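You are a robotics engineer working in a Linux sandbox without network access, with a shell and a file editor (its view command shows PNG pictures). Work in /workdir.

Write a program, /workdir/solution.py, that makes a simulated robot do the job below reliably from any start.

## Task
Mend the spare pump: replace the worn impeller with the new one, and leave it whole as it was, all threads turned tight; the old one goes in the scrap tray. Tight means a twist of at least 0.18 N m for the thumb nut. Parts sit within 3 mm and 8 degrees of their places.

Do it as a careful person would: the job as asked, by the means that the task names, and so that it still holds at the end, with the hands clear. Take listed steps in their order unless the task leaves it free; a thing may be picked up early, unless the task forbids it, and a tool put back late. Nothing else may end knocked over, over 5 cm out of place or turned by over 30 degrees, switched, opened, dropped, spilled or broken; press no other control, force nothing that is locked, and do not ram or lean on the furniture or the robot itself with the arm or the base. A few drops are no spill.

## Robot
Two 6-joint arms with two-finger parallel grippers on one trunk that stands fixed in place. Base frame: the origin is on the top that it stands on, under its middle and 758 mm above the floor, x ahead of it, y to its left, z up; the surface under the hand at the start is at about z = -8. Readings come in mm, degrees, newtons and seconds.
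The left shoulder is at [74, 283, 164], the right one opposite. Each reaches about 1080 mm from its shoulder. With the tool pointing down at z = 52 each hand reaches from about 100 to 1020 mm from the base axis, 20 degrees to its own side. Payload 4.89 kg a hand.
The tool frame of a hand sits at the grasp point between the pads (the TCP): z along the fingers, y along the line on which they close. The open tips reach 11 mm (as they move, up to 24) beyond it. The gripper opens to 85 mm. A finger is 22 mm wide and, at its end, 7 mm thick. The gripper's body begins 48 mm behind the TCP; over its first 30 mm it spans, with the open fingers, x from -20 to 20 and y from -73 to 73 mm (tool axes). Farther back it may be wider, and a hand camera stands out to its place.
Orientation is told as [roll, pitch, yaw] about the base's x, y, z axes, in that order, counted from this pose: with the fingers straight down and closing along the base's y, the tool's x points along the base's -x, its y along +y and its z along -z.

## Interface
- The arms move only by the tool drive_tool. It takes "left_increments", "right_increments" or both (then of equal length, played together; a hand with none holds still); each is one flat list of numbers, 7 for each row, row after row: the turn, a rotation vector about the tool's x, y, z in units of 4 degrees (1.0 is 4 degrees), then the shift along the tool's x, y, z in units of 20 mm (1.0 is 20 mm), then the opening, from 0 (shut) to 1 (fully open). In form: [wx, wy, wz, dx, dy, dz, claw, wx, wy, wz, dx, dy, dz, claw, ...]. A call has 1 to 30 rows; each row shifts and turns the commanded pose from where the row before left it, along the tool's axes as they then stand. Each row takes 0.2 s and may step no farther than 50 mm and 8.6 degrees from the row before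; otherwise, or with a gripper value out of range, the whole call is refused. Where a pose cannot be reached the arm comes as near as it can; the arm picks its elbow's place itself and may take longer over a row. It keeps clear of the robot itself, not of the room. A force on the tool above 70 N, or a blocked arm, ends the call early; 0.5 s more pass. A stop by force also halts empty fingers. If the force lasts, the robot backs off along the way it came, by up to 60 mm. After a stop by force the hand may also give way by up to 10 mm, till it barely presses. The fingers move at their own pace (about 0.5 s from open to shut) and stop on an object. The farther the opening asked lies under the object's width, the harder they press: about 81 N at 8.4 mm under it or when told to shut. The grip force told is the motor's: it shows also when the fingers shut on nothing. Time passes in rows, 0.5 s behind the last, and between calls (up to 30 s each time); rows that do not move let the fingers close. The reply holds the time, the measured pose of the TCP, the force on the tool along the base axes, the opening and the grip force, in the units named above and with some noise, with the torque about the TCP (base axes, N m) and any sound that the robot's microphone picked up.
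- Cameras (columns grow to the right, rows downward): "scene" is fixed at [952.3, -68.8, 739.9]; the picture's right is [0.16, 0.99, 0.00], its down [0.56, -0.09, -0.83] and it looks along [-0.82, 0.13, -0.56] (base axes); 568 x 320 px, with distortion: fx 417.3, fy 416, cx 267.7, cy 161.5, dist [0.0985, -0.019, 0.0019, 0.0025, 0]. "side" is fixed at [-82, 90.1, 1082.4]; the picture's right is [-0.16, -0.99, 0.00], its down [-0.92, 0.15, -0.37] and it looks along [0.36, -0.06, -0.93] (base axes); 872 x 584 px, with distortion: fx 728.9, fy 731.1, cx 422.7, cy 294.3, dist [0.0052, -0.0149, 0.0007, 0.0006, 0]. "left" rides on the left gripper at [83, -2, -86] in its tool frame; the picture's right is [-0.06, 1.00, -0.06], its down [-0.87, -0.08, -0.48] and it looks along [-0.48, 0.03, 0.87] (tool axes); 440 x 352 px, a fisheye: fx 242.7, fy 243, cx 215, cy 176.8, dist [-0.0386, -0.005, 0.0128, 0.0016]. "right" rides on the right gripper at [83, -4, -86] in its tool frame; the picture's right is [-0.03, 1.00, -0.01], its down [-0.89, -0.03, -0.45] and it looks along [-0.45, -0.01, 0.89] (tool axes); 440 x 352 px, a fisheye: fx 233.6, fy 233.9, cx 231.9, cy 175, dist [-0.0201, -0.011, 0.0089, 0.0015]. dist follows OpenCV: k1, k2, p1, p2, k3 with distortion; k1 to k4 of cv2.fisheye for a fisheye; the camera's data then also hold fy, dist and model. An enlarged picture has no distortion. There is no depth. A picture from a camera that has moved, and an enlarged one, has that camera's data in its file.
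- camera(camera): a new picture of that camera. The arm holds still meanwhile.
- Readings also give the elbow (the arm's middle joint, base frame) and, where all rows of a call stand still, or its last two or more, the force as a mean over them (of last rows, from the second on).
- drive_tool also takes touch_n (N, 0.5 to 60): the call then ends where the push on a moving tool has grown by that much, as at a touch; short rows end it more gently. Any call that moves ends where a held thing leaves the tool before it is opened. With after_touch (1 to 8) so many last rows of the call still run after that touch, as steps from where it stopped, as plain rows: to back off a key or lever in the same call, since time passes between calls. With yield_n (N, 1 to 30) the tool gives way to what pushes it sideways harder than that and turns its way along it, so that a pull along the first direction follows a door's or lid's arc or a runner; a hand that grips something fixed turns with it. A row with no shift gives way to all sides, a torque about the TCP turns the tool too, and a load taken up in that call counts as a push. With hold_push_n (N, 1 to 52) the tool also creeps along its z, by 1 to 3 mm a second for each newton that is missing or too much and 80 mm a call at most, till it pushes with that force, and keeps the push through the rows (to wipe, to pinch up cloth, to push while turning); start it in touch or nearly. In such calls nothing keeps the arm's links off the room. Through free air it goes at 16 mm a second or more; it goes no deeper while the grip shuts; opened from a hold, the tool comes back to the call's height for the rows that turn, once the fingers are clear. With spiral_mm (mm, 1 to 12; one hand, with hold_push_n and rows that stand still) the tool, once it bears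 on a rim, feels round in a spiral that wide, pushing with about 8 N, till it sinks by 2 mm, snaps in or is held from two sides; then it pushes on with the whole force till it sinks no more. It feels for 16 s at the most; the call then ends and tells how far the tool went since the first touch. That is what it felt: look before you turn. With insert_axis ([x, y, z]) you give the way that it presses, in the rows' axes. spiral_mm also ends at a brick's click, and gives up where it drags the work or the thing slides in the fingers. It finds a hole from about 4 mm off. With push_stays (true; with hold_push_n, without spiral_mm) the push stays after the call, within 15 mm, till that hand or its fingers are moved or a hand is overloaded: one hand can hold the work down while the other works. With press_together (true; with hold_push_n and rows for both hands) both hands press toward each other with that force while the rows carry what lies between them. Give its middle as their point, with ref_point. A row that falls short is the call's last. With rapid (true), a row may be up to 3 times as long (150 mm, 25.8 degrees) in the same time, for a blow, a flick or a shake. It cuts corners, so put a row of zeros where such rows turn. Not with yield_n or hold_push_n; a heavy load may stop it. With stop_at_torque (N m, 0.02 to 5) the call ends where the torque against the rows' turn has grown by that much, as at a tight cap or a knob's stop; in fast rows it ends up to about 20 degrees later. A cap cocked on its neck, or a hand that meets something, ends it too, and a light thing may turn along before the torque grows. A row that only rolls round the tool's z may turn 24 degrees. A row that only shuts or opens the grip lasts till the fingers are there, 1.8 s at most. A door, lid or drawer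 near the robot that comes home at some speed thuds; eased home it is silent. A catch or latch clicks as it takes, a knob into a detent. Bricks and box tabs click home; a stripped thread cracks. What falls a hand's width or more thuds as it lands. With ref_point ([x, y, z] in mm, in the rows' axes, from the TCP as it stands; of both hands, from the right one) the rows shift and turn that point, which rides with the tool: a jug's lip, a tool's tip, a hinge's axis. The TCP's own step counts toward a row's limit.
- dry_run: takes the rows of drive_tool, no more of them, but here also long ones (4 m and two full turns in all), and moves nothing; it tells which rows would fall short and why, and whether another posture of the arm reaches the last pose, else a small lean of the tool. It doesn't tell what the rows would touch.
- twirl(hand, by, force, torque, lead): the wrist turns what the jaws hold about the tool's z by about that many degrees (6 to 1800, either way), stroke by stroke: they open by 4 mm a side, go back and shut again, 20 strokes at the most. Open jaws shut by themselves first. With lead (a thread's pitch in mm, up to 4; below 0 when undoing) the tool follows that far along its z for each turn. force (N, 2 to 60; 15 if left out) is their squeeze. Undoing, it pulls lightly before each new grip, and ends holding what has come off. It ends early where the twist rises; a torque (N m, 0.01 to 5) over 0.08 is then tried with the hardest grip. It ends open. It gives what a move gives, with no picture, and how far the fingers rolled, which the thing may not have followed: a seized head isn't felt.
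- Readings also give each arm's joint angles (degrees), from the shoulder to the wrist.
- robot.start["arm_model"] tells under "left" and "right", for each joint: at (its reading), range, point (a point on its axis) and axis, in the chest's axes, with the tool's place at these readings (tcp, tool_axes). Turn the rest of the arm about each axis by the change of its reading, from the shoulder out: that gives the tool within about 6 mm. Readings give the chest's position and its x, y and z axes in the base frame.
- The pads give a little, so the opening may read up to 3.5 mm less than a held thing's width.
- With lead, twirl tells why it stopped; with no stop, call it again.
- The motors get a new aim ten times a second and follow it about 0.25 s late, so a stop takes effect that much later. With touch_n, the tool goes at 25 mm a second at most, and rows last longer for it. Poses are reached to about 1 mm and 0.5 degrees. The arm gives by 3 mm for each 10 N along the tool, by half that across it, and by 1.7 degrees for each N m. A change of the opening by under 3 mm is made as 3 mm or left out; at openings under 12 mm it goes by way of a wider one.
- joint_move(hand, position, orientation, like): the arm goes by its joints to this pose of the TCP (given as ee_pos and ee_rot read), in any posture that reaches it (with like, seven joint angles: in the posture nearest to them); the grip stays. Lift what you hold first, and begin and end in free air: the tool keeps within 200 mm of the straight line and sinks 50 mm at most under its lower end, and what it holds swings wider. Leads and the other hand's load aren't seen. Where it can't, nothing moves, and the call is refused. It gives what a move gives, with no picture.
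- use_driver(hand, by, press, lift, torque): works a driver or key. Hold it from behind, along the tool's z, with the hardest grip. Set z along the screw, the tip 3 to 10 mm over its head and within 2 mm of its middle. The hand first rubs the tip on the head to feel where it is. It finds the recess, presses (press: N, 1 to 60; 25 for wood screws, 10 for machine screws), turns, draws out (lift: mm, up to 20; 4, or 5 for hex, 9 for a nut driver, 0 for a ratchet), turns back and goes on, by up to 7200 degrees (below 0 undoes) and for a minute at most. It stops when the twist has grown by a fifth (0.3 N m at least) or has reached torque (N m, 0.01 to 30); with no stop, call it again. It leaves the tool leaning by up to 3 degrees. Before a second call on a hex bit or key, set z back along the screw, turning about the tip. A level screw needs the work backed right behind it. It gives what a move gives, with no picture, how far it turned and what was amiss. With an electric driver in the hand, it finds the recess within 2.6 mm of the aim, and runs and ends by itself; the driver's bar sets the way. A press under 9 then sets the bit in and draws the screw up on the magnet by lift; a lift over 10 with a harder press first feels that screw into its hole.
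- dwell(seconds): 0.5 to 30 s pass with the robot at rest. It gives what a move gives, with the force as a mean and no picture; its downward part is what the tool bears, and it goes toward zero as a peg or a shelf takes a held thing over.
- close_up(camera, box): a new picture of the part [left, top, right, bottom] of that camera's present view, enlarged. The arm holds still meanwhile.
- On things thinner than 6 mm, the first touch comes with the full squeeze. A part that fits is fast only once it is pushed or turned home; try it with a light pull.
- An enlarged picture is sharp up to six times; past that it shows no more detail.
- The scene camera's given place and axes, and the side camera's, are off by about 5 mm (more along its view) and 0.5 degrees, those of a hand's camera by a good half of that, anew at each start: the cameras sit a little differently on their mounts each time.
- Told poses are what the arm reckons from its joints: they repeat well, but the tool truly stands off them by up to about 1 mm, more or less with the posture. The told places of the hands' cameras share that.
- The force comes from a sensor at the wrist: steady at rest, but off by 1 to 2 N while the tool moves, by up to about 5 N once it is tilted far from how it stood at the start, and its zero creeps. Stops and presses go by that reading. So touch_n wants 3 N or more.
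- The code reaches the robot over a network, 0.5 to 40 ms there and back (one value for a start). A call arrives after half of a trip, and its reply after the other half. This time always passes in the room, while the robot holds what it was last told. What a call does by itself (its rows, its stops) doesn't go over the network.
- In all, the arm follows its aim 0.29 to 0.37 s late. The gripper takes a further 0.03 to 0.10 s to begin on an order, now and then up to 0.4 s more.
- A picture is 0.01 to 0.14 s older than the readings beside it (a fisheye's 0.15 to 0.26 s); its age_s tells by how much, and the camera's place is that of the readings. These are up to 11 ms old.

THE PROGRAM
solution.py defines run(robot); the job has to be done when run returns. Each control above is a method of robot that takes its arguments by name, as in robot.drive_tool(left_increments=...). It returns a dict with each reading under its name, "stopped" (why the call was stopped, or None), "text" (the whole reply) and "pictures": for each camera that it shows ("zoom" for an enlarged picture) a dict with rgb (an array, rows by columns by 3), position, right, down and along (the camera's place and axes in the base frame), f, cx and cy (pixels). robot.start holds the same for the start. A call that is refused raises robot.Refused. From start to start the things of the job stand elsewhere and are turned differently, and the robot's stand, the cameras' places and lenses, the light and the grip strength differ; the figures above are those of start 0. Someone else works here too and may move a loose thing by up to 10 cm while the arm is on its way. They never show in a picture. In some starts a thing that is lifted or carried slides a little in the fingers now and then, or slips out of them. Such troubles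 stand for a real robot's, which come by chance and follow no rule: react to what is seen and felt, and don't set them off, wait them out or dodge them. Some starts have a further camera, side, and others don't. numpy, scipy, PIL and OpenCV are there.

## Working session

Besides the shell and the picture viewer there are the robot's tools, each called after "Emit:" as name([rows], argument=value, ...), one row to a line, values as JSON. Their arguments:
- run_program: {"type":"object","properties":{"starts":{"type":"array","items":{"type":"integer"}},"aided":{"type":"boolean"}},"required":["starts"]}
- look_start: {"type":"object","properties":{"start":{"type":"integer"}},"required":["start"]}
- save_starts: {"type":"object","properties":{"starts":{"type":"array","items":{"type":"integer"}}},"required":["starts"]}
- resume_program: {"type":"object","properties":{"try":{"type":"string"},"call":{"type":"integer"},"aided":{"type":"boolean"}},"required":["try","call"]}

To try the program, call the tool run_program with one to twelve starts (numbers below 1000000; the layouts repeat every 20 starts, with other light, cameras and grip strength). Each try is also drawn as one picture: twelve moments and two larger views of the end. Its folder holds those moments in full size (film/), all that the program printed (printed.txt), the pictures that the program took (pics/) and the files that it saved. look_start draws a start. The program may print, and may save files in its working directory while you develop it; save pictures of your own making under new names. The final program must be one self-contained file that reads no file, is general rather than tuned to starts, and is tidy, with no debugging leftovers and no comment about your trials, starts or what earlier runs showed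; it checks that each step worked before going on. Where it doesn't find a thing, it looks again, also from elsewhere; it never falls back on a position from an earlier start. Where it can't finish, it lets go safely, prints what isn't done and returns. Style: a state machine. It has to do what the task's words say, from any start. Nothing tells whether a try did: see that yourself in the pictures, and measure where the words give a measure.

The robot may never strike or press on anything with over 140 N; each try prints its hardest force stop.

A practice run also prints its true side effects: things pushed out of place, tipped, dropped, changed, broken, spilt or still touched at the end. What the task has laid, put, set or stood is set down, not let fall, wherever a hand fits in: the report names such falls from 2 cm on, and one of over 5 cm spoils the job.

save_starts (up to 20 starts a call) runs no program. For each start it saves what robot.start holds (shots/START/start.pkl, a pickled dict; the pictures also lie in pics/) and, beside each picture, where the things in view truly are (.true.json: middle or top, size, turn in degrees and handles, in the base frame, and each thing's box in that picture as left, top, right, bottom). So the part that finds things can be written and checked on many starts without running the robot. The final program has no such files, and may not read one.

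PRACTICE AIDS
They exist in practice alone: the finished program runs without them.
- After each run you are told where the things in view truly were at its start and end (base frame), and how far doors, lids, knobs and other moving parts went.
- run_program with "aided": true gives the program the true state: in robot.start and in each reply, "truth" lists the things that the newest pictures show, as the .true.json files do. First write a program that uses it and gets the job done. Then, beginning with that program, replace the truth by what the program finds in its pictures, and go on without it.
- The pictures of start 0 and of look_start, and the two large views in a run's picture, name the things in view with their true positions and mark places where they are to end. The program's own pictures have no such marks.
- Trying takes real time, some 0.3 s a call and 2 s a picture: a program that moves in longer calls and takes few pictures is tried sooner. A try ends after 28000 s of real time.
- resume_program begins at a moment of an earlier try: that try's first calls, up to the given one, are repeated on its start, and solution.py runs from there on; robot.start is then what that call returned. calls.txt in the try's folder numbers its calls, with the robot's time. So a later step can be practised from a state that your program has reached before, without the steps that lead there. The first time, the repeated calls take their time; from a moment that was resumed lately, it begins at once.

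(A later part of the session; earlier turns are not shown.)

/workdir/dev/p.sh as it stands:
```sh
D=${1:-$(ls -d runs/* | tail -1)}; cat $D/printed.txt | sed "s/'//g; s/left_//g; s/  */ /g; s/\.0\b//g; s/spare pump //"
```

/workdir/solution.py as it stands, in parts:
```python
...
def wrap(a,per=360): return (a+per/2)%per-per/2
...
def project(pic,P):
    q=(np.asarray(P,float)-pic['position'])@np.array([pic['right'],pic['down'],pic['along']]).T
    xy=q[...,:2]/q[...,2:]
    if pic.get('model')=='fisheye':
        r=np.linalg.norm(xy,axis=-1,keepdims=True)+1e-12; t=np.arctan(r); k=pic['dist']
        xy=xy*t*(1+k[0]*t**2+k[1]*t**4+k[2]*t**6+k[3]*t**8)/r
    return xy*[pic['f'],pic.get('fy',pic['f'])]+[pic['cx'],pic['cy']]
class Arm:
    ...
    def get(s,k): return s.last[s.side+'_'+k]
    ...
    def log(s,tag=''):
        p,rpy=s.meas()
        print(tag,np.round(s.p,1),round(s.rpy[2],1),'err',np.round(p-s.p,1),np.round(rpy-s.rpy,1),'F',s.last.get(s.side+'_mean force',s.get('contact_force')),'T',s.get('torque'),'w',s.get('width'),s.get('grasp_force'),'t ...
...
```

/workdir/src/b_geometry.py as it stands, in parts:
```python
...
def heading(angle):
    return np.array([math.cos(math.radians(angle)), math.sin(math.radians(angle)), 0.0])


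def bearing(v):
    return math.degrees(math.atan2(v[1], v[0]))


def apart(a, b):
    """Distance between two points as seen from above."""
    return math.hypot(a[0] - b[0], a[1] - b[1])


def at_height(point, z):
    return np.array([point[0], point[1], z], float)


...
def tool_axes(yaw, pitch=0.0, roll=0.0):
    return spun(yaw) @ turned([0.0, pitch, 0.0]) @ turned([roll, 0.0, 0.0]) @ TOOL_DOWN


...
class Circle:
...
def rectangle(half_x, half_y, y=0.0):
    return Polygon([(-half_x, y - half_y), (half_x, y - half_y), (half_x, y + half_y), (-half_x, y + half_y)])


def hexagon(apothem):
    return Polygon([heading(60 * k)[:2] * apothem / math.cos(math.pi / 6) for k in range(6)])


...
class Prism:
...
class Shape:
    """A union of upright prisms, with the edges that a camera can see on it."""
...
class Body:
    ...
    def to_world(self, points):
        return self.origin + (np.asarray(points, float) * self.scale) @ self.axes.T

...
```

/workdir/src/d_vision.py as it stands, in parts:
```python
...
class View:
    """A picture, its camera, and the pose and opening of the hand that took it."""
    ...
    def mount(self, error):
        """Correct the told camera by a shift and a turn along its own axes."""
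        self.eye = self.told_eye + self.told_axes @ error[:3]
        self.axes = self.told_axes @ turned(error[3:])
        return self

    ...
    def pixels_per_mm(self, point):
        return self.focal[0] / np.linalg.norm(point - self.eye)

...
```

View /workdir/pics/v.png

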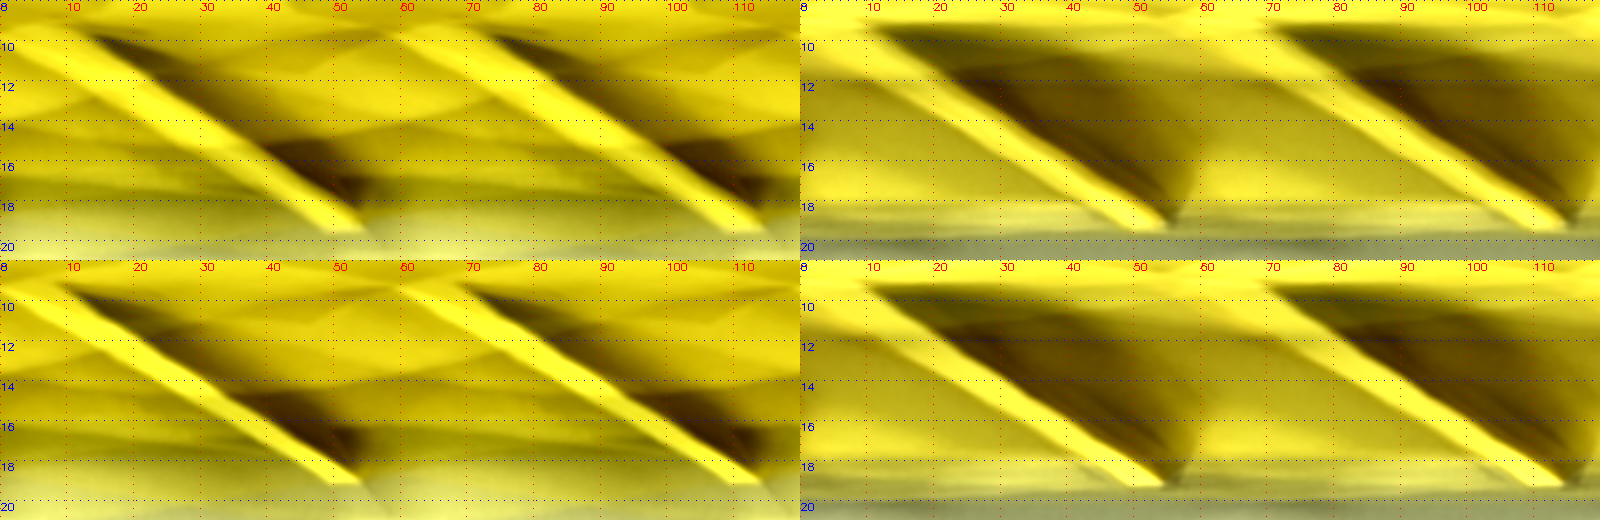

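```bash
cd /workdir; cat > src/c_parts.py <<'E'
# ---------------------------------------------------------------- the parts, at their usual size in mm

ROD_X = 47.9           # tie rods, either side of the shaft
ROD_TOP = 129.8
SHAFT_TOP = 105.4
STAGE_SEATS = (43.1, 70.05)
HEAD_SEAT = 97.0
NUT_SEAT = 117.6


def vane_edges():
    radii = np.arange(10.5, 18.6, 1.0)
    sides = (np.interp(radii, (10, 14, 19), angles) for angles in ((13, 30.5, 54), (4.5, 25, 48.7)))
    return [np.array([r * heading(a + 60 * k) + 16 * UP for r, a in zip(radii, side)])
            for side in sides for k in range(6)]


FOOT = Shape(
    2.5,
    Prism(rectangle(69, 48.3), 0, 13.2, shows=("high",)),
    Prism(Circle(33), 13.2, 37.5, shows=("high", "flanks")),
    Prism(Circle(27.4), 37.5, 43.2, shows=("high",)),
    Prism(Circle(21.2), 43.2, 46.7, (Circle(16.4),), ("high",)),
    Prism(Circle(19.9), 46.7, 49, (Circle(16.4),), ("high",)),
    Prism(Circle(5.3), 43.2, 101, shows=()),
    Prism(hexagon(2.4), 101, SHAFT_TOP, shows=("high",)),
    *(Prism(Circle(3.6, x), 13.2, ROD_TOP - 1.5, shows=("flanks",)) for x in (-ROD_X, ROD_X)),
    *(Prism(Circle(2.6, x), ROD_TOP - 1.5, ROD_TOP, shows=("high",)) for x in (-ROD_X, ROD_X)))
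IMPELLER = Shape(
    1.5,
    Prism(Circle(15), 0, 7, (hexagon(4.95),)),
    Prism(Circle(19.7), 7, 9.5, (hexagon(4.95),)),
    Prism(Circle(9), 9.5, 16, (hexagon(4.95),), ()),
    Prism(Circle(9), 16, 25.5, (hexagon(4.95),)),
    Prism(Circle(8.99), 25.5, 26.2, (hexagon(4.95),), ("high",)),
    ridges=vane_edges())
BOWL = Shape(
    2.0,
    Prism(Circle(25.75), 0, 23, (Circle(21.7),)),
    Prism(Circle(25.75), 23, 25.7, (Circle(10.4),)),
    Prism(Circle(25.75), 25.7, 26.9, (Circle(11.3),), ("high",)),
    Prism(Circle(21.2), 26.9, 30.5, (Circle(16.4),), ("high",)),
    Prism(Circle(19.8), 30.5, 32.6, (Circle(16.4),), ("high",)))
HEAD = Shape(
    2.0,
    Prism(Circle(25.75), 0, 11.5, (Circle(21.8),)),
    Prism(rectangle(61.5, 26.5), 11.5, 20.5, (Circle(4.5, -ROD_X), Circle(4.5, ROD_X))),
    Prism(Circle(11.8), 20.5, 43.3, (Circle(7.4),), ("high", "flanks")))
NUT = Shape(
    1.2,
    Prism(Circle(7.5), 0, 4.8, (Circle(4.05),)),
    Prism(Circle(12.35), 4.8, 15.3, (Circle(4.05),)),
    Prism(Circle(11.85), 15.3, 16.1, (Circle(4.5),), ("high",)))


E
python3 - <<'E'
s=open('/workdir/src/c_parts.py').read()
s=s.replace('''    Prism(Circle(9), 16, 25.5, (hexagon(4.95),)),
    Prism(Circle(8.99), 25.5, 26.2, (hexagon(4.95),), ("high",)),
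''','''    Prism(Circle(8.9), 16, 26.1, (hexagon(4.95),)),
''')
open('/workdir/src/c_parts.py','w').write(s)
E
cat > src/e_arm.py <<'E'
# ---------------------------------------------------------------- one arm

FULL_OPENING = 85.0


class Trouble(Exception):
    """A step did not work out."""


class Arm:
    """Moves one hand. A pose is the TCP and the angles (yaw, pitch, roll); yaw runs on with the wrist, unwrapped."""

    def __init__(self, robot, side):
        self.robot, self.side, self.reply = robot, side, robot.start
        self.sign = 1 if side == "left" else -1
        model = robot.start["arm_model"][side]
        self.base = np.add(model["point"][0], robot.start["chest position"])
        self.wrist_offset = abs(np.dot(np.subtract(model["point"][6], model["point"][0]), model["axis"][1]))
        self.wrist_range = model["range"][6][1] - 6
        self.opening = FULL_OPENING
        self.mount_error = np.zeros(6)
        self.first_view = self._view(robot.start["pictures"][side])

    def read(self, name):
        return self.reply[f"{self.side}_{name}"]

    @property
    def tcp(self):
        return np.array(self.read("ee_pos"), float)

    @property
    def angles(self):
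        joints, (roll, pitch, yaw) = self.read("joint angles"), self.read("ee_rot")
        wound = self.sign * (joints[6] - joints[0])
        return np.array([wound + wrap(yaw - wound), pitch, roll])

    @property
    def yaw(self):
        return self.angles[0]

    @property
    def axes(self):
        return tool_axes(*self.angles)

    @property
    def width(self):
        return self.read("width")

    @property
    def force(self):
        return np.array(self.reply.get(f"{self.side}_mean force", self.read("contact_force")), float)

    @property
    def twist(self):
        return self.read("torque")[2]

    def middle_yaw(self, point):
        """The yaw that has the wrist in the middle of its range with the tool straight down over the point."""
        swing = math.degrees(math.asin(min(1.0, self.wrist_offset / max(apart(point, self.base), 1.0))))
        return bearing(np.subtract(point[:2], self.base[:2])) + self.sign * swing

    def rows(self, *legs, step=40.0, turn=8.0):
        """Rows for legs of (shift, change of the angles, opening or None), in base axes, from the present pose."""
        angles, rows = self.angles, []
        for shift, change, opening in legs:
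            if opening is not None:
                self.opening = float(np.clip(opening, 0, FULL_OPENING))
            count = max(1, math.ceil(np.linalg.norm(shift) / step), math.ceil(np.linalg.norm(change) / turn))
            for _ in range(count):
                before, angles = tool_axes(*angles), angles + np.divide(change, count)
                rotation = np.degrees(cv2.Rodrigues(before.T @ tool_axes(*angles))[0].ravel())
                rows.append([*(rotation / 4), *(before.T @ np.divide(shift, 20.0 * count)), self.opening / FULL_OPENING])
        return rows

    def still(self, count, opening=None):
        return self.rows(*[(np.zeros(3), np.zeros(3), opening)] * count)

    def rolling(self, angle, pace=23.9):
        """Rows that only turn the wrist, counter-clockwise as seen from above."""
        count = max(1, math.ceil(abs(angle) / pace))
        return [[0, 0, -angle / count / 4, 0, 0, 0, self.opening / FULL_OPENING]] * count

    def drive(self, rows, **options):
        """Play the rows; returns why they were stopped, or None."""
        for first in range(0, len(rows), 30):
            flat = [round(float(number), 6) for row in rows[first:first + 30] for number in row]
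            self.reply = self.robot.drive_tool(**{f"{self.side}_increments": flat}, **options)
            if self.reply["stopped"]:
                break
        return self.reply["stopped"]

    def legs(self, poses, opening=None):
        point, angles, legs = self.tcp, self.angles, []
        for goal, *turn in poses:
            aim = np.array([*turn, 0.0, 0.0][:3], float)
            legs.append((goal - point, aim - angles, opening))
            point, angles = np.asarray(goal, float), aim
        return legs

    def move(self, *poses, opening=None, step=40.0, rest=0):
        """Go through free air by way of poses (point, yaw[, pitch[, roll]])."""
        rows = []
        for leg in self.legs(poses, opening):
            rows += self.still(1 if rows else 0) + self.rows(leg, step=step, turn=20.0)
        stopped = self.drive(rows + self.still(rest), rapid=True)
        if stopped or np.linalg.norm(self.tcp - poses[-1][0]) > 8 or abs(self.yaw - poses[-1][1]) > 5:
            raise Trouble(f"the {self.side} hand did not get to {np.round(poses[-1][0])}: {stopped or 'it fell short'}")

    def shift(self, shift, step=10.0, rest=0, **options):
        """Shift the aim of the hand from where it is now, whatever the hand is touching."""
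        return self.drive(self.rows((shift, np.zeros(3), None), step=step) + self.still(rest), **options)

    def set_opening(self, opening, rest=0):
        self.drive(self.still(1 + rest, opening))

    def _view(self, picture):
        return View(picture, self.tcp, self.axes, self.width).mount(self.mount_error)

    def look(self):
        return self._view(self.robot.camera(camera=self.side)["pictures"][self.side])

    def look_at(self, point, radius):
        """An enlarged picture of what lies within the radius of the point."""
        lens = self.first_view
        point = lens.fingers.to_world((point - self.tcp) @ self.axes)
        half = min(max(radius * lens.pixels_per_mm(point), 30), lens.size.min() / 2 - 1)
        middle = np.clip(lens.project(point), half, lens.size - half)
        box = [int(number) for number in (*(middle - half), *(middle + half))]
        return self._view(self.robot.close_up(camera=self.side, box=box)["pictures"]["zoom"])


E
cat > dev/e6.py <<'E'
import pickle
def run(robot):
    T={}
    def note(r):
        for t in r.get('truth',[]): T[t['name']]=t
    note(robot.start)
    a=Arm(robot,'left'); b=Arm(robot,'right'); log=[]
    def _view(pic):
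        log.append((tag,pic,a.tcp,a.axes,a.width)); return None
    a._view=_view
    az=bearing(b.tcp-b.base); d=apart(b.tcp,b.base); off=b.yaw-b.middle_yaw(b.tcp)
    poses=[(at_height(b.tcp,470),b.yaw)]
    for k in np.linspace(0,1,24)[1:]:
        p=at_height(b.base+(d+(400-d)*min(1,3*k))*heading(az+(-112-az)*k),470); poses.append((p,b.middle_yaw(p)+off*(1-k)))
    print(b.drive(b.rows(*b.legs(poses),step=90,turn=20),rapid=True),b.tcp,b.read('joint angles'),b.read('elbow'))
    a.move((at_height(a.tcp,410),a.yaw),(np.array([290,0,410.]),0),rest=2)
    tag='survey'; a.look(); note(robot.camera(camera='side'))
    f=T['spare pump foot']; C=np.array(f['centre']); Y=f['yaw']; m=a.middle_yaw(C)
    a.move((at_height(C+83*heading(m),230),m),rest=2); tag='above'; a.look_at(at_height(C,125),95)
    for y in (-120,0,120):
        a.move((at_height(C,200),m+y),rest=2); tag='ring'; a.look_at(at_height(C,122),74)
    # reach checks
    def dry(poses):
        rows=[]
        for leg in a.legs(poses): rows+=a.rows(leg,step=150,turn=45)
        r=robot.dry_run(left_increments=[float(x) for r in rows for x in r]); print(len(rows),{k:v for k,v in r.items() if k not in('pictures','truth')})
    for s in (-1,1):
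        p=at_height(C+s*48*heading(Y),150); m=a.middle_yaw(p); dry([(p,m+168),(p,m-168)])
    p=np.array(T['scrap']['top'])
    for y in (-90,-150): dry([(at_height(p,220),y),(at_height(p,45),y)])
    I=np.array(T['impeller']['centre']); y=-90 if I[1]>C[1] else 90; y=-150 if abs(y-a.middle_yaw(I))>160 else y
    a.move((at_height(I,200),y),rest=2); tag='impfar'; a.look()
    a.move((at_height(I,90),y),rest=2); tag='imp'; a.look_at(I,35)
    a.move((at_height(I,220),y),(at_height(p,220),-110),rest=2); tag='tray'; a.look(); a.look_at(p,90)
    r=robot.camera(camera='side')
    pickle.dump((log,T,r['truth']),open('log.pkl','wb'))
E
cat src/*.py dev/e6.py > solution.py
```

```text
(no output)
```

Emit:
run_program(starts=[10,15], aided=true)

```text
start 10: the program ran to its end; ended at 28 s after 24 calls; force stops 0; side effects: none; picture: runs/010_start10/film.png
truly, at the start (base frame, mm): spare pump foot middle [211.0, -24.0, 68.0], turned -145.0 degrees; impeller middle [186.0, 141.0, 15.0], turned -89.0 degrees; stage bowl middle [210.0, -23.0, 62.0], turned -145.0 degrees; stage bowl middle [210.0, -23.0, 90.0], turned -145.0 degrees; pump head middle [210.0, -23.0, 123.0], turned -145.0 degrees; thumb nut middle [248.0, 3.0, 131.0], turned 158.0 degrees; thumb nut middle [173.0, -50.0, 132.0], turned -127.0 degrees; scrap top [149.0, -280.0, 5.0], turned 87.0 degrees; spare pump leaflet middle [434.0, -240.0, 117.0], turned -91.0 degrees; light bulb box middle [516.0, 235.0, 40.0], turned -169.0 degrees
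truly, at the end (base frame, mm): spare pump foot middle [211.0, -24.0, 68.0], turned -145.0 degrees; impeller middle [186.0, 141.0, 15.0], turned -89.0 degrees; stage bowl middle [210.0, -23.0, 62.0], turned -145.0 degrees; stage bowl middle [210.0, -23.0, 90.0], turned -145.0 degrees; pump head middle [210.0, -23.0, 123.0], turned -145.0 degrees; thumb nut middle [248.0, 3.0, 131.0], turned 158.0 degrees; thumb nut middle [173.0, -50.0, 132.0], turned -127.0 degrees; scrap top [149.0, -280.0, 5.0], turned 87.0 degrees; scrap tray middle [149.0, -280.0, 14.0], turned 87.0 degrees; spare pump leaflet middle [434.0, -240.0, 117.0], turned -91.0 degrees; pump parts board middle [213.0, 0.0, -3.0], turned -93.0 degrees
None [ -88.8 -790.9  469.5] [-131.5, -12.5, 0.0, 82.7, 70.1, 90.0, 0.0] [126.1, -356.1, 579.0]
10 {'stopped': None, 'text': 'every row is in reach', 'every row is in reach': ''}
9 {'stopped': None, 'text': 'every row is in reach', 'every row is in reach': ''}
6 {'stopped': None, 'text': 'every row is in reach', 'every row is in reach': ''}
7 {'stopped': None, 'text': 'every row is in reach', 'every row is in reach': ''}

start 15: the program crashed; ended at 28 s after 21 calls; force stops 0; side effects: none; picture: runs/010_start15/film.png
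truly, at the start (base frame, mm): spare pump foot middle [256.0, -156.0, 67.0], turned -85.0 degrees; stage bowl middle [256.0, -156.0, 61.0], turned -85.0 degrees; impeller middle [324.0, 17.0, 14.0], turned 65.0 degrees; stage bowl middle [256.0, -156.0, 89.0], turned -85.0 degrees; pump head middle [256.0, -156.0, 122.0], turned -85.0 degrees; thumb nut middle [252.0, -108.0, 130.0], turned -101.0 degrees; thumb nut middle [260.0, -204.0, 128.0], turned -85.0 degrees; scrap top [198.0, -342.0, 5.0], turned 168.0 degrees; floor soap bottle middle [625.0, -6.0, 99.0], turned -179.0 degrees; spare pump leaflet middle [497.0, -331.0, 120.0], turned -101.0 degrees; pump parts board middle [305.0, -48.0, -3.0], turned -99.0 degrees
truly, at the end (base frame, mm): spare pump foot middle [256.0, -156.0, 67.0], turned -85.0 degrees; stage bowl middle [256.0, -156.0, 61.0], turned -85.0 degrees; impeller middle [324.0, 17.0, 14.0], turned 65.0 degrees; stage bowl middle [256.0, -156.0, 89.0], turned -85.0 degrees; pump head middle [256.0, -156.0, 122.0], turned -85.0 degrees; thumb nut middle [252.0, -108.0, 130.0], turned -101.0 degrees; thumb nut middle [260.0, -204.0, 128.0], turned -85.0 degrees; scrap top [198.0, -342.0, 5.0], turned 168.0 degrees; scrap tray middle [198.0, -342.0, 14.0], turned 168.0 degrees; spare pump leaflet middle [497.0, -331.0, 120.0], turned -101.0 degrees; pump parts board middle [305.0, -48.0, -3.0], turned -99.0 degrees
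None [ -90.4 -790.5  469.4] [-131.9, -12.4, 0.0, 82.6, 69.9, 89.6, -0.4] [126.0, -356.8, 578.9]
10 {'stopped': None, 'text': 'every row is in reach', 'every row is in reach': ''}
10 {'stopped': None, 'text': 'every row is in reach', 'every row is in reach': ''}
6 {'stopped': None, 'text': 'left hand would fall short: row 4 (row 4: the arm would meet the other arm; short by 15.0 mm and 12.0 degrees; another posture of the arm reaches the last pose)', 'left hand would fall short': 'row 4 (row 4: the arm would meet the other arm; short by 15.0 mm and 12.0 degrees; another posture of the arm reaches the last pose)'}
7 {'stopped': None, 'text': 'left hand would fall short: row 5 (row 5: the arm would meet the other arm; short by 15.0 mm and 16.0 degrees; another posture of the arm reaches the last pose)', 'left hand would fall short': 'row 5 (row 5: the arm would meet the other arm; short by 15.0 mm and 16.0 degrees; another posture of the arm reaches the last pose)'}
Traceback (most recent call last):
  File "solution.py", line 590, in run
    a.move((at_height(I,220),y),(at_height(p,220),-110),rest=2); tag='tray'; a.look(); a.look_at(p,90)
    ~~~~~~^^^^^^^^^^^^^^^^^^^^^^^^^^^^^^^^^^^^^^^^^^^^^^^^^^^^^
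  File "solution.py", line 532, in move
    raise Trouble(f"the {self.side} hand did not get to {np.round(poses[-1][0])}: {stopped or 'it fell short'}")
<run_path>.Trouble: the left hand did not get to [ 198. -342.  220.]: it fell short
```

```bash
cd /workdir; for D in $(ls -d runs/* | tail -2); do sh dev/p.sh $D | cut -c1-500; done
```

```text
None [ -88.8 -790.9 469.5] [-131.5, -12.5, 0, 82.7, 70.1, 90, 0] [126.1, -356.1, 579]
10 {stopped: None, text: every row is in reach, every row is in reach: }
9 {stopped: None, text: every row is in reach, every row is in reach: }
6 {stopped: None, text: every row is in reach, every row is in reach: }
7 {stopped: None, text: every row is in reach, every row is in reach: }
None [ -90.4 -790.5 469.4] [-131.9, -12.4, 0, 82.6, 69.9, 89.6, -0.4] [126, -356.8, 578.9]
10 {stopped: None, text: every row is in reach, every row is in reach: }
10 {stopped: None, text: every row is in reach, every row is in reach: }
6 {stopped: None, text: left hand would fall short: row 4 (row 4: the arm would meet the other arm; short by 15 mm and 12 degrees; another posture of the arm reaches the last pose), left hand would fall short: row 4 (row 4: the arm would meet the other arm; short by 15 mm and 12 degrees; another posture of the arm reaches the last pose)}
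7 {stopped: None, text: left hand would fall short: row 5 (row 5: the arm would meet the other arm; short by 15 mm and 16 degrees; another posture of the arm reaches the last pose), left hand would fall short: row 5 (row 5: the arm would meet the other arm; short by 15 mm and 16 degrees; another posture of the arm reaches the last pose)}
Traceback (most recent call last):
 File "solution.py", line 590, in run
 a.move((at_height(I,220),y),(at_height(p,220),-110),rest=2); tag=tray; a.look(); a.look_at(p,90)
 ~~~~~~^^^^^^^^^^^^^^^^^^^^^^^^^^^^^^^^^^^^^^^^^^^^^^^^^^^^^
 File "solution.py", line 532, in move
 raise Trouble(f"the {self.side} hand did not get to {np.round(poses[-1][0])}: {stopped or it fell short}")
<run_path>.Trouble: the left hand did not get to [ 198. -342. 220.]: it fell short
```

```bash
cd /workdir && ls && ls src dev runs && cat src/a_head.py src/b_geometry.py src/c_parts.py
```

```text
dev
pics
runs
shots
show_truth.py
solution.py
src
start0
dev:
base.py
e1.py
e2.py
e3.py
e4.py
e5.py
e6.py
geo.pkl
p.sh
sheet.py
v0.py
v1.py
v2.py
vis.py

runs:
002_start0
003_start0
004_start0
005_start0
006_start0
007_start0
008_start0
009_start0
010_start10
010_start15

src:
a_head.py
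b_geometry.py
c_parts.py
d_vision.py
e_arm.py
import math
from dataclasses import dataclass

import cv2
import numpy as np

PIXEL_ORIGIN = 0.0

# ---------------------------------------------------------------- geometry

UP = np.array([0.0, 0.0, 1.0])
TOOL_DOWN = np.diag([-1.0, 1.0, -1.0])


def wrap(angle, period=360.0):
    return (angle + period / 2) % period - period / 2


def unit(v):
    return v / (np.linalg.norm(v, axis=-1, keepdims=True) + 1e-12)


def heading(angle):
    return np.array([math.cos(math.radians(angle)), math.sin(math.radians(angle)), 0.0])


def bearing(v):
    return math.degrees(math.atan2(v[1], v[0]))


def apart(a, b):
    """Distance between two points as seen from above."""
    return math.hypot(a[0] - b[0], a[1] - b[1])


def at_height(point, z):
    return np.array([point[0], point[1], z], float)


def turned(vector):
    """Rotation matrix of a rotation vector in degrees."""
    return cv2.Rodrigues(np.radians(np.asarray(vector, float)))[0]


def spun(yaw):
    return turned([0.0, 0.0, yaw])


def tool_axes(yaw, pitch=0.0, roll=0.0):
    return spun(yaw) @ turned([0.0, pitch, 0.0]) @ turned([roll, 0.0, 0.0]) @ TOOL_DOWN


def tip_reach(width):
    """How far the fingertips stand beyond the TCP at this opening."""
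    return 23.8 - 57.15 * (1 - math.sqrt(1 - (width / 114.3 - 0.1) ** 2))


class Circle:
    def __init__(self, radius, x=0.0):
        self.radius, self.centre = radius, np.array([x, 0.0])

    def depth(self, xy):
        return self.radius - np.hypot(xy[..., 0] - self.centre[0], xy[..., 1])

    def border(self, step):
        angle = np.linspace(0, 2 * np.pi, max(20, int(2 * np.pi * self.radius / step)), endpoint=False)
        normal = np.c_[np.cos(angle), np.sin(angle)]
        return self.centre + self.radius * normal, normal

    def flanks(self, eye):
        """The two points of the outline that bound it as seen from the eye, with their normals."""
        offset = eye - self.centre
        if np.linalg.norm(offset) < 1.5 * self.radius:
            return []
        swing = math.degrees(math.acos(self.radius / np.linalg.norm(offset)))
        normals = [heading(bearing(offset) + side * swing)[:2] for side in (-1, 1)]
        return [(self.centre + self.radius * n, n) for n in normals]


class Polygon:
    """Convex outline, corners counter-clockwise."""

    def __init__(self, corners):
        self.corners = np.array(corners, float)
        self.sides = np.roll(self.corners, -1, 0) - self.corners
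        self.normals = unit(self.sides[:, ::-1] * [1, -1])
        self.offsets = (self.corners * self.normals).sum(1)

    def depth(self, xy):
        return (self.offsets - xy @ self.normals.T).min(-1)

    def border(self, step):
        points, normals = [], []
        for corner, side, normal in zip(self.corners, self.sides, self.normals):
            count = max(8, int(np.linalg.norm(side) / step))
            points.append(corner + np.outer((np.arange(count) + 1) / (count + 1), side))
            normals.append(np.tile(normal, (count, 1)))
        return np.vstack(points), np.vstack(normals)

    def flanks(self, eye):
        return []


def rectangle(half_x, half_y, y=0.0):
    return Polygon([(-half_x, y - half_y), (half_x, y - half_y), (half_x, y + half_y), (-half_x, y + half_y)])


def hexagon(apothem):
    return Polygon([heading(60 * k)[:2] * apothem / math.cos(math.pi / 6) for k in range(6)])


@dataclass
class Prism:
    outline: object
    low: float
    high: float
    holes: tuple = ()
    shows: tuple = ("low", "high", "flanks")  # which of its edges are there to be seen


class Shape:
    """A union of upright prisms, with the edges that a camera can see on it."""

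    def __init__(self, step, *prisms, ridges=()):
        self.step, self.prisms = step, prisms
        self.height = max(prism.high for prism in prisms)
        rims = [self._rim(outline, z) for prism in prisms for outline in (prism.outline, *prism.holes)
                for end, z in (("low", prism.low), ("high", prism.high)) if end in prism.shows]
        rims += [np.stack([line, unit(np.gradient(line, axis=0)), np.tile(UP, (len(line), 1))], 1) for line in ridges]
        self.rims = np.vstack(rims + [np.zeros((0, 3, 3))])

    def contains(self, points):
        inside = np.zeros(points.shape[:-1], bool)
        for prism in self.prisms:
            level = (points[..., 2] > prism.low) & (points[..., 2] <= prism.high)
            xy = points[level][:, :2]
            solid = prism.outline.depth(xy) > 0
            for hole in prism.holes:
                solid &= hole.depth(xy) < 0
            inside[level] |= solid
        return inside

    def _rim(self, outline, z):
        """Rows of (point, tangent, direction into free air) where the outline at z is a real edge."""
        xy, normal = outline.border(self.step)
        point, normal = np.c_[xy, np.full(len(xy), z)], np.c_[normal, np.zeros(len(xy))]
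        around = np.stack([a * normal + b * UP for a in (-1, 1) for b in (-1, 1)])
        free = ~self.contains(point + 0.05 * around)
        outward = unit((around * free[..., None]).sum(0))
        return np.stack([point, np.cross(UP, normal), outward], 1)[free.sum(0) % 2 == 1]

    def edges(self, eye):
        flanks = [[(*xy, z), UP, (*normal, 0.0)] for prism in self.prisms if "flanks" in prism.shows
                  for xy, normal in prism.outline.flanks(eye[:2])
                  for z in np.arange(prism.low + 1, prism.high - 1, 2 * self.step)]
        return np.vstack([self.rims, np.array(flanks, float).reshape(-1, 3, 3)])


@dataclass
class Body:
    """A shape at a place: the middle of its underside, its axes, and its size along them."""
    shape: Shape
    origin: np.ndarray
    axes: np.ndarray
    scale: np.ndarray

    def to_world(self, points):
        return self.origin + (np.asarray(points, float) * self.scale) @ self.axes.T

    def to_own(self, points):
        return (points - self.origin) @ self.axes / self.scale

    def on_axis(self, z):
        return self.to_world([0.0, 0.0, z])

    @property
    def top(self):
        return self.on_axis(self.shape.height)

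    @property
    def middle(self):
        return self.on_axis(self.shape.height / 2)

    @property
    def yaw(self):
        return bearing(self.axes[:, 0])

    @property
    def tilt(self):
        return math.degrees(math.acos(np.clip(self.axes[2, 2], -1, 1)))

    def moved(self, shift=(0.0, 0.0, 0.0), turn=(0.0, 0.0, 0.0)):
        """The body turned about its middle, then shifted."""
        rotation, middle = turned(turn), self.middle
        return Body(self.shape, middle + shift + rotation @ (self.origin - middle), rotation @ self.axes, self.scale)

    def out_of(self, origin, axes):
        """The body, given in that frame, in the frame's surroundings."""
        return Body(self.shape, origin + axes @ self.origin, axes @ self.axes, self.scale)

    def into(self, origin, axes):
        return self.out_of(-axes.T @ origin, axes.T)


def fingers_shape(width):
    half, reach = width / 2, tip_reach(width)
    prisms = [Prism(rectangle(22, 45), -90, -46, shows=())]
    for side in (-1, 1):
        prisms.append(Prism(rectangle(12, 8, side * (half + 7.4)), -22, reach + 1, shows=()))
        prisms.append(Prism(rectangle(20, 19, side * (half + 18)), -60, reach - 37, shows=()))
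    return Shape(1.0, *prisms)


# ---------------------------------------------------------------- the parts, at their usual size in mm

ROD_X = 47.9           # tie rods, either side of the shaft
ROD_TOP = 129.8
SHAFT_TOP = 105.4
STAGE_SEATS = (43.1, 70.05)
HEAD_SEAT = 97.0
NUT_SEAT = 117.6


def vane_edges():
    radii = np.arange(10.5, 18.6, 1.0)
    sides = (np.interp(radii, (10, 14, 19), angles) for angles in ((13, 30.5, 54), (4.5, 25, 48.7)))
    return [np.array([r * heading(a + 60 * k) + 16 * UP for r, a in zip(radii, side)])
            for side in sides for k in range(6)]


FOOT = Shape(
    2.5,
    Prism(rectangle(69, 48.3), 0, 13.2, shows=("high",)),
    Prism(Circle(33), 13.2, 37.5, shows=("high", "flanks")),
    Prism(Circle(27.4), 37.5, 43.2, shows=("high",)),
    Prism(Circle(21.2), 43.2, 46.7, (Circle(16.4),), ("high",)),
    Prism(Circle(19.9), 46.7, 49, (Circle(16.4),), ("high",)),
    Prism(Circle(5.3), 43.2, 101, shows=()),
    Prism(hexagon(2.4), 101, SHAFT_TOP, shows=("high",)),
    *(Prism(Circle(3.6, x), 13.2, ROD_TOP - 1.5, shows=("flanks",)) for x in (-ROD_X, ROD_X)),
    *(Prism(Circle(2.6, x), ROD_TOP - 1.5, ROD_TOP, shows=("high",)) for x in (-ROD_X, ROD_X)))
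IMPELLER = Shape(
    1.5,
    Prism(Circle(15), 0, 7, (hexagon(4.95),)),
    Prism(Circle(19.7), 7, 9.5, (hexagon(4.95),)),
    Prism(Circle(9), 9.5, 16, (hexagon(4.95),), ()),
    Prism(Circle(8.9), 16, 26.1, (hexagon(4.95),)),
    ridges=vane_edges())
BOWL = Shape(
    2.0,
    Prism(Circle(25.75), 0, 23, (Circle(21.7),)),
    Prism(Circle(25.75), 23, 25.7, (Circle(10.4),)),
    Prism(Circle(25.75), 25.7, 26.9, (Circle(11.3),), ("high",)),
    Prism(Circle(21.2), 26.9, 30.5, (Circle(16.4),), ("high",)),
    Prism(Circle(19.8), 30.5, 32.6, (Circle(16.4),), ("high",)))
HEAD = Shape(
    2.0,
    Prism(Circle(25.75), 0, 11.5, (Circle(21.8),)),
    Prism(rectangle(61.5, 26.5), 11.5, 20.5, (Circle(4.5, -ROD_X), Circle(4.5, ROD_X))),
    Prism(Circle(11.8), 20.5, 43.3, (Circle(7.4),), ("high", "flanks")))
NUT = Shape(
    1.2,
    Prism(Circle(7.5), 0, 4.8, (Circle(4.05),)),
    Prism(Circle(12.35), 4.8, 15.3, (Circle(4.05),)),
    Prism(Circle(11.85), 15.3, 16.1, (Circle(4.5),), ("high",)))
```

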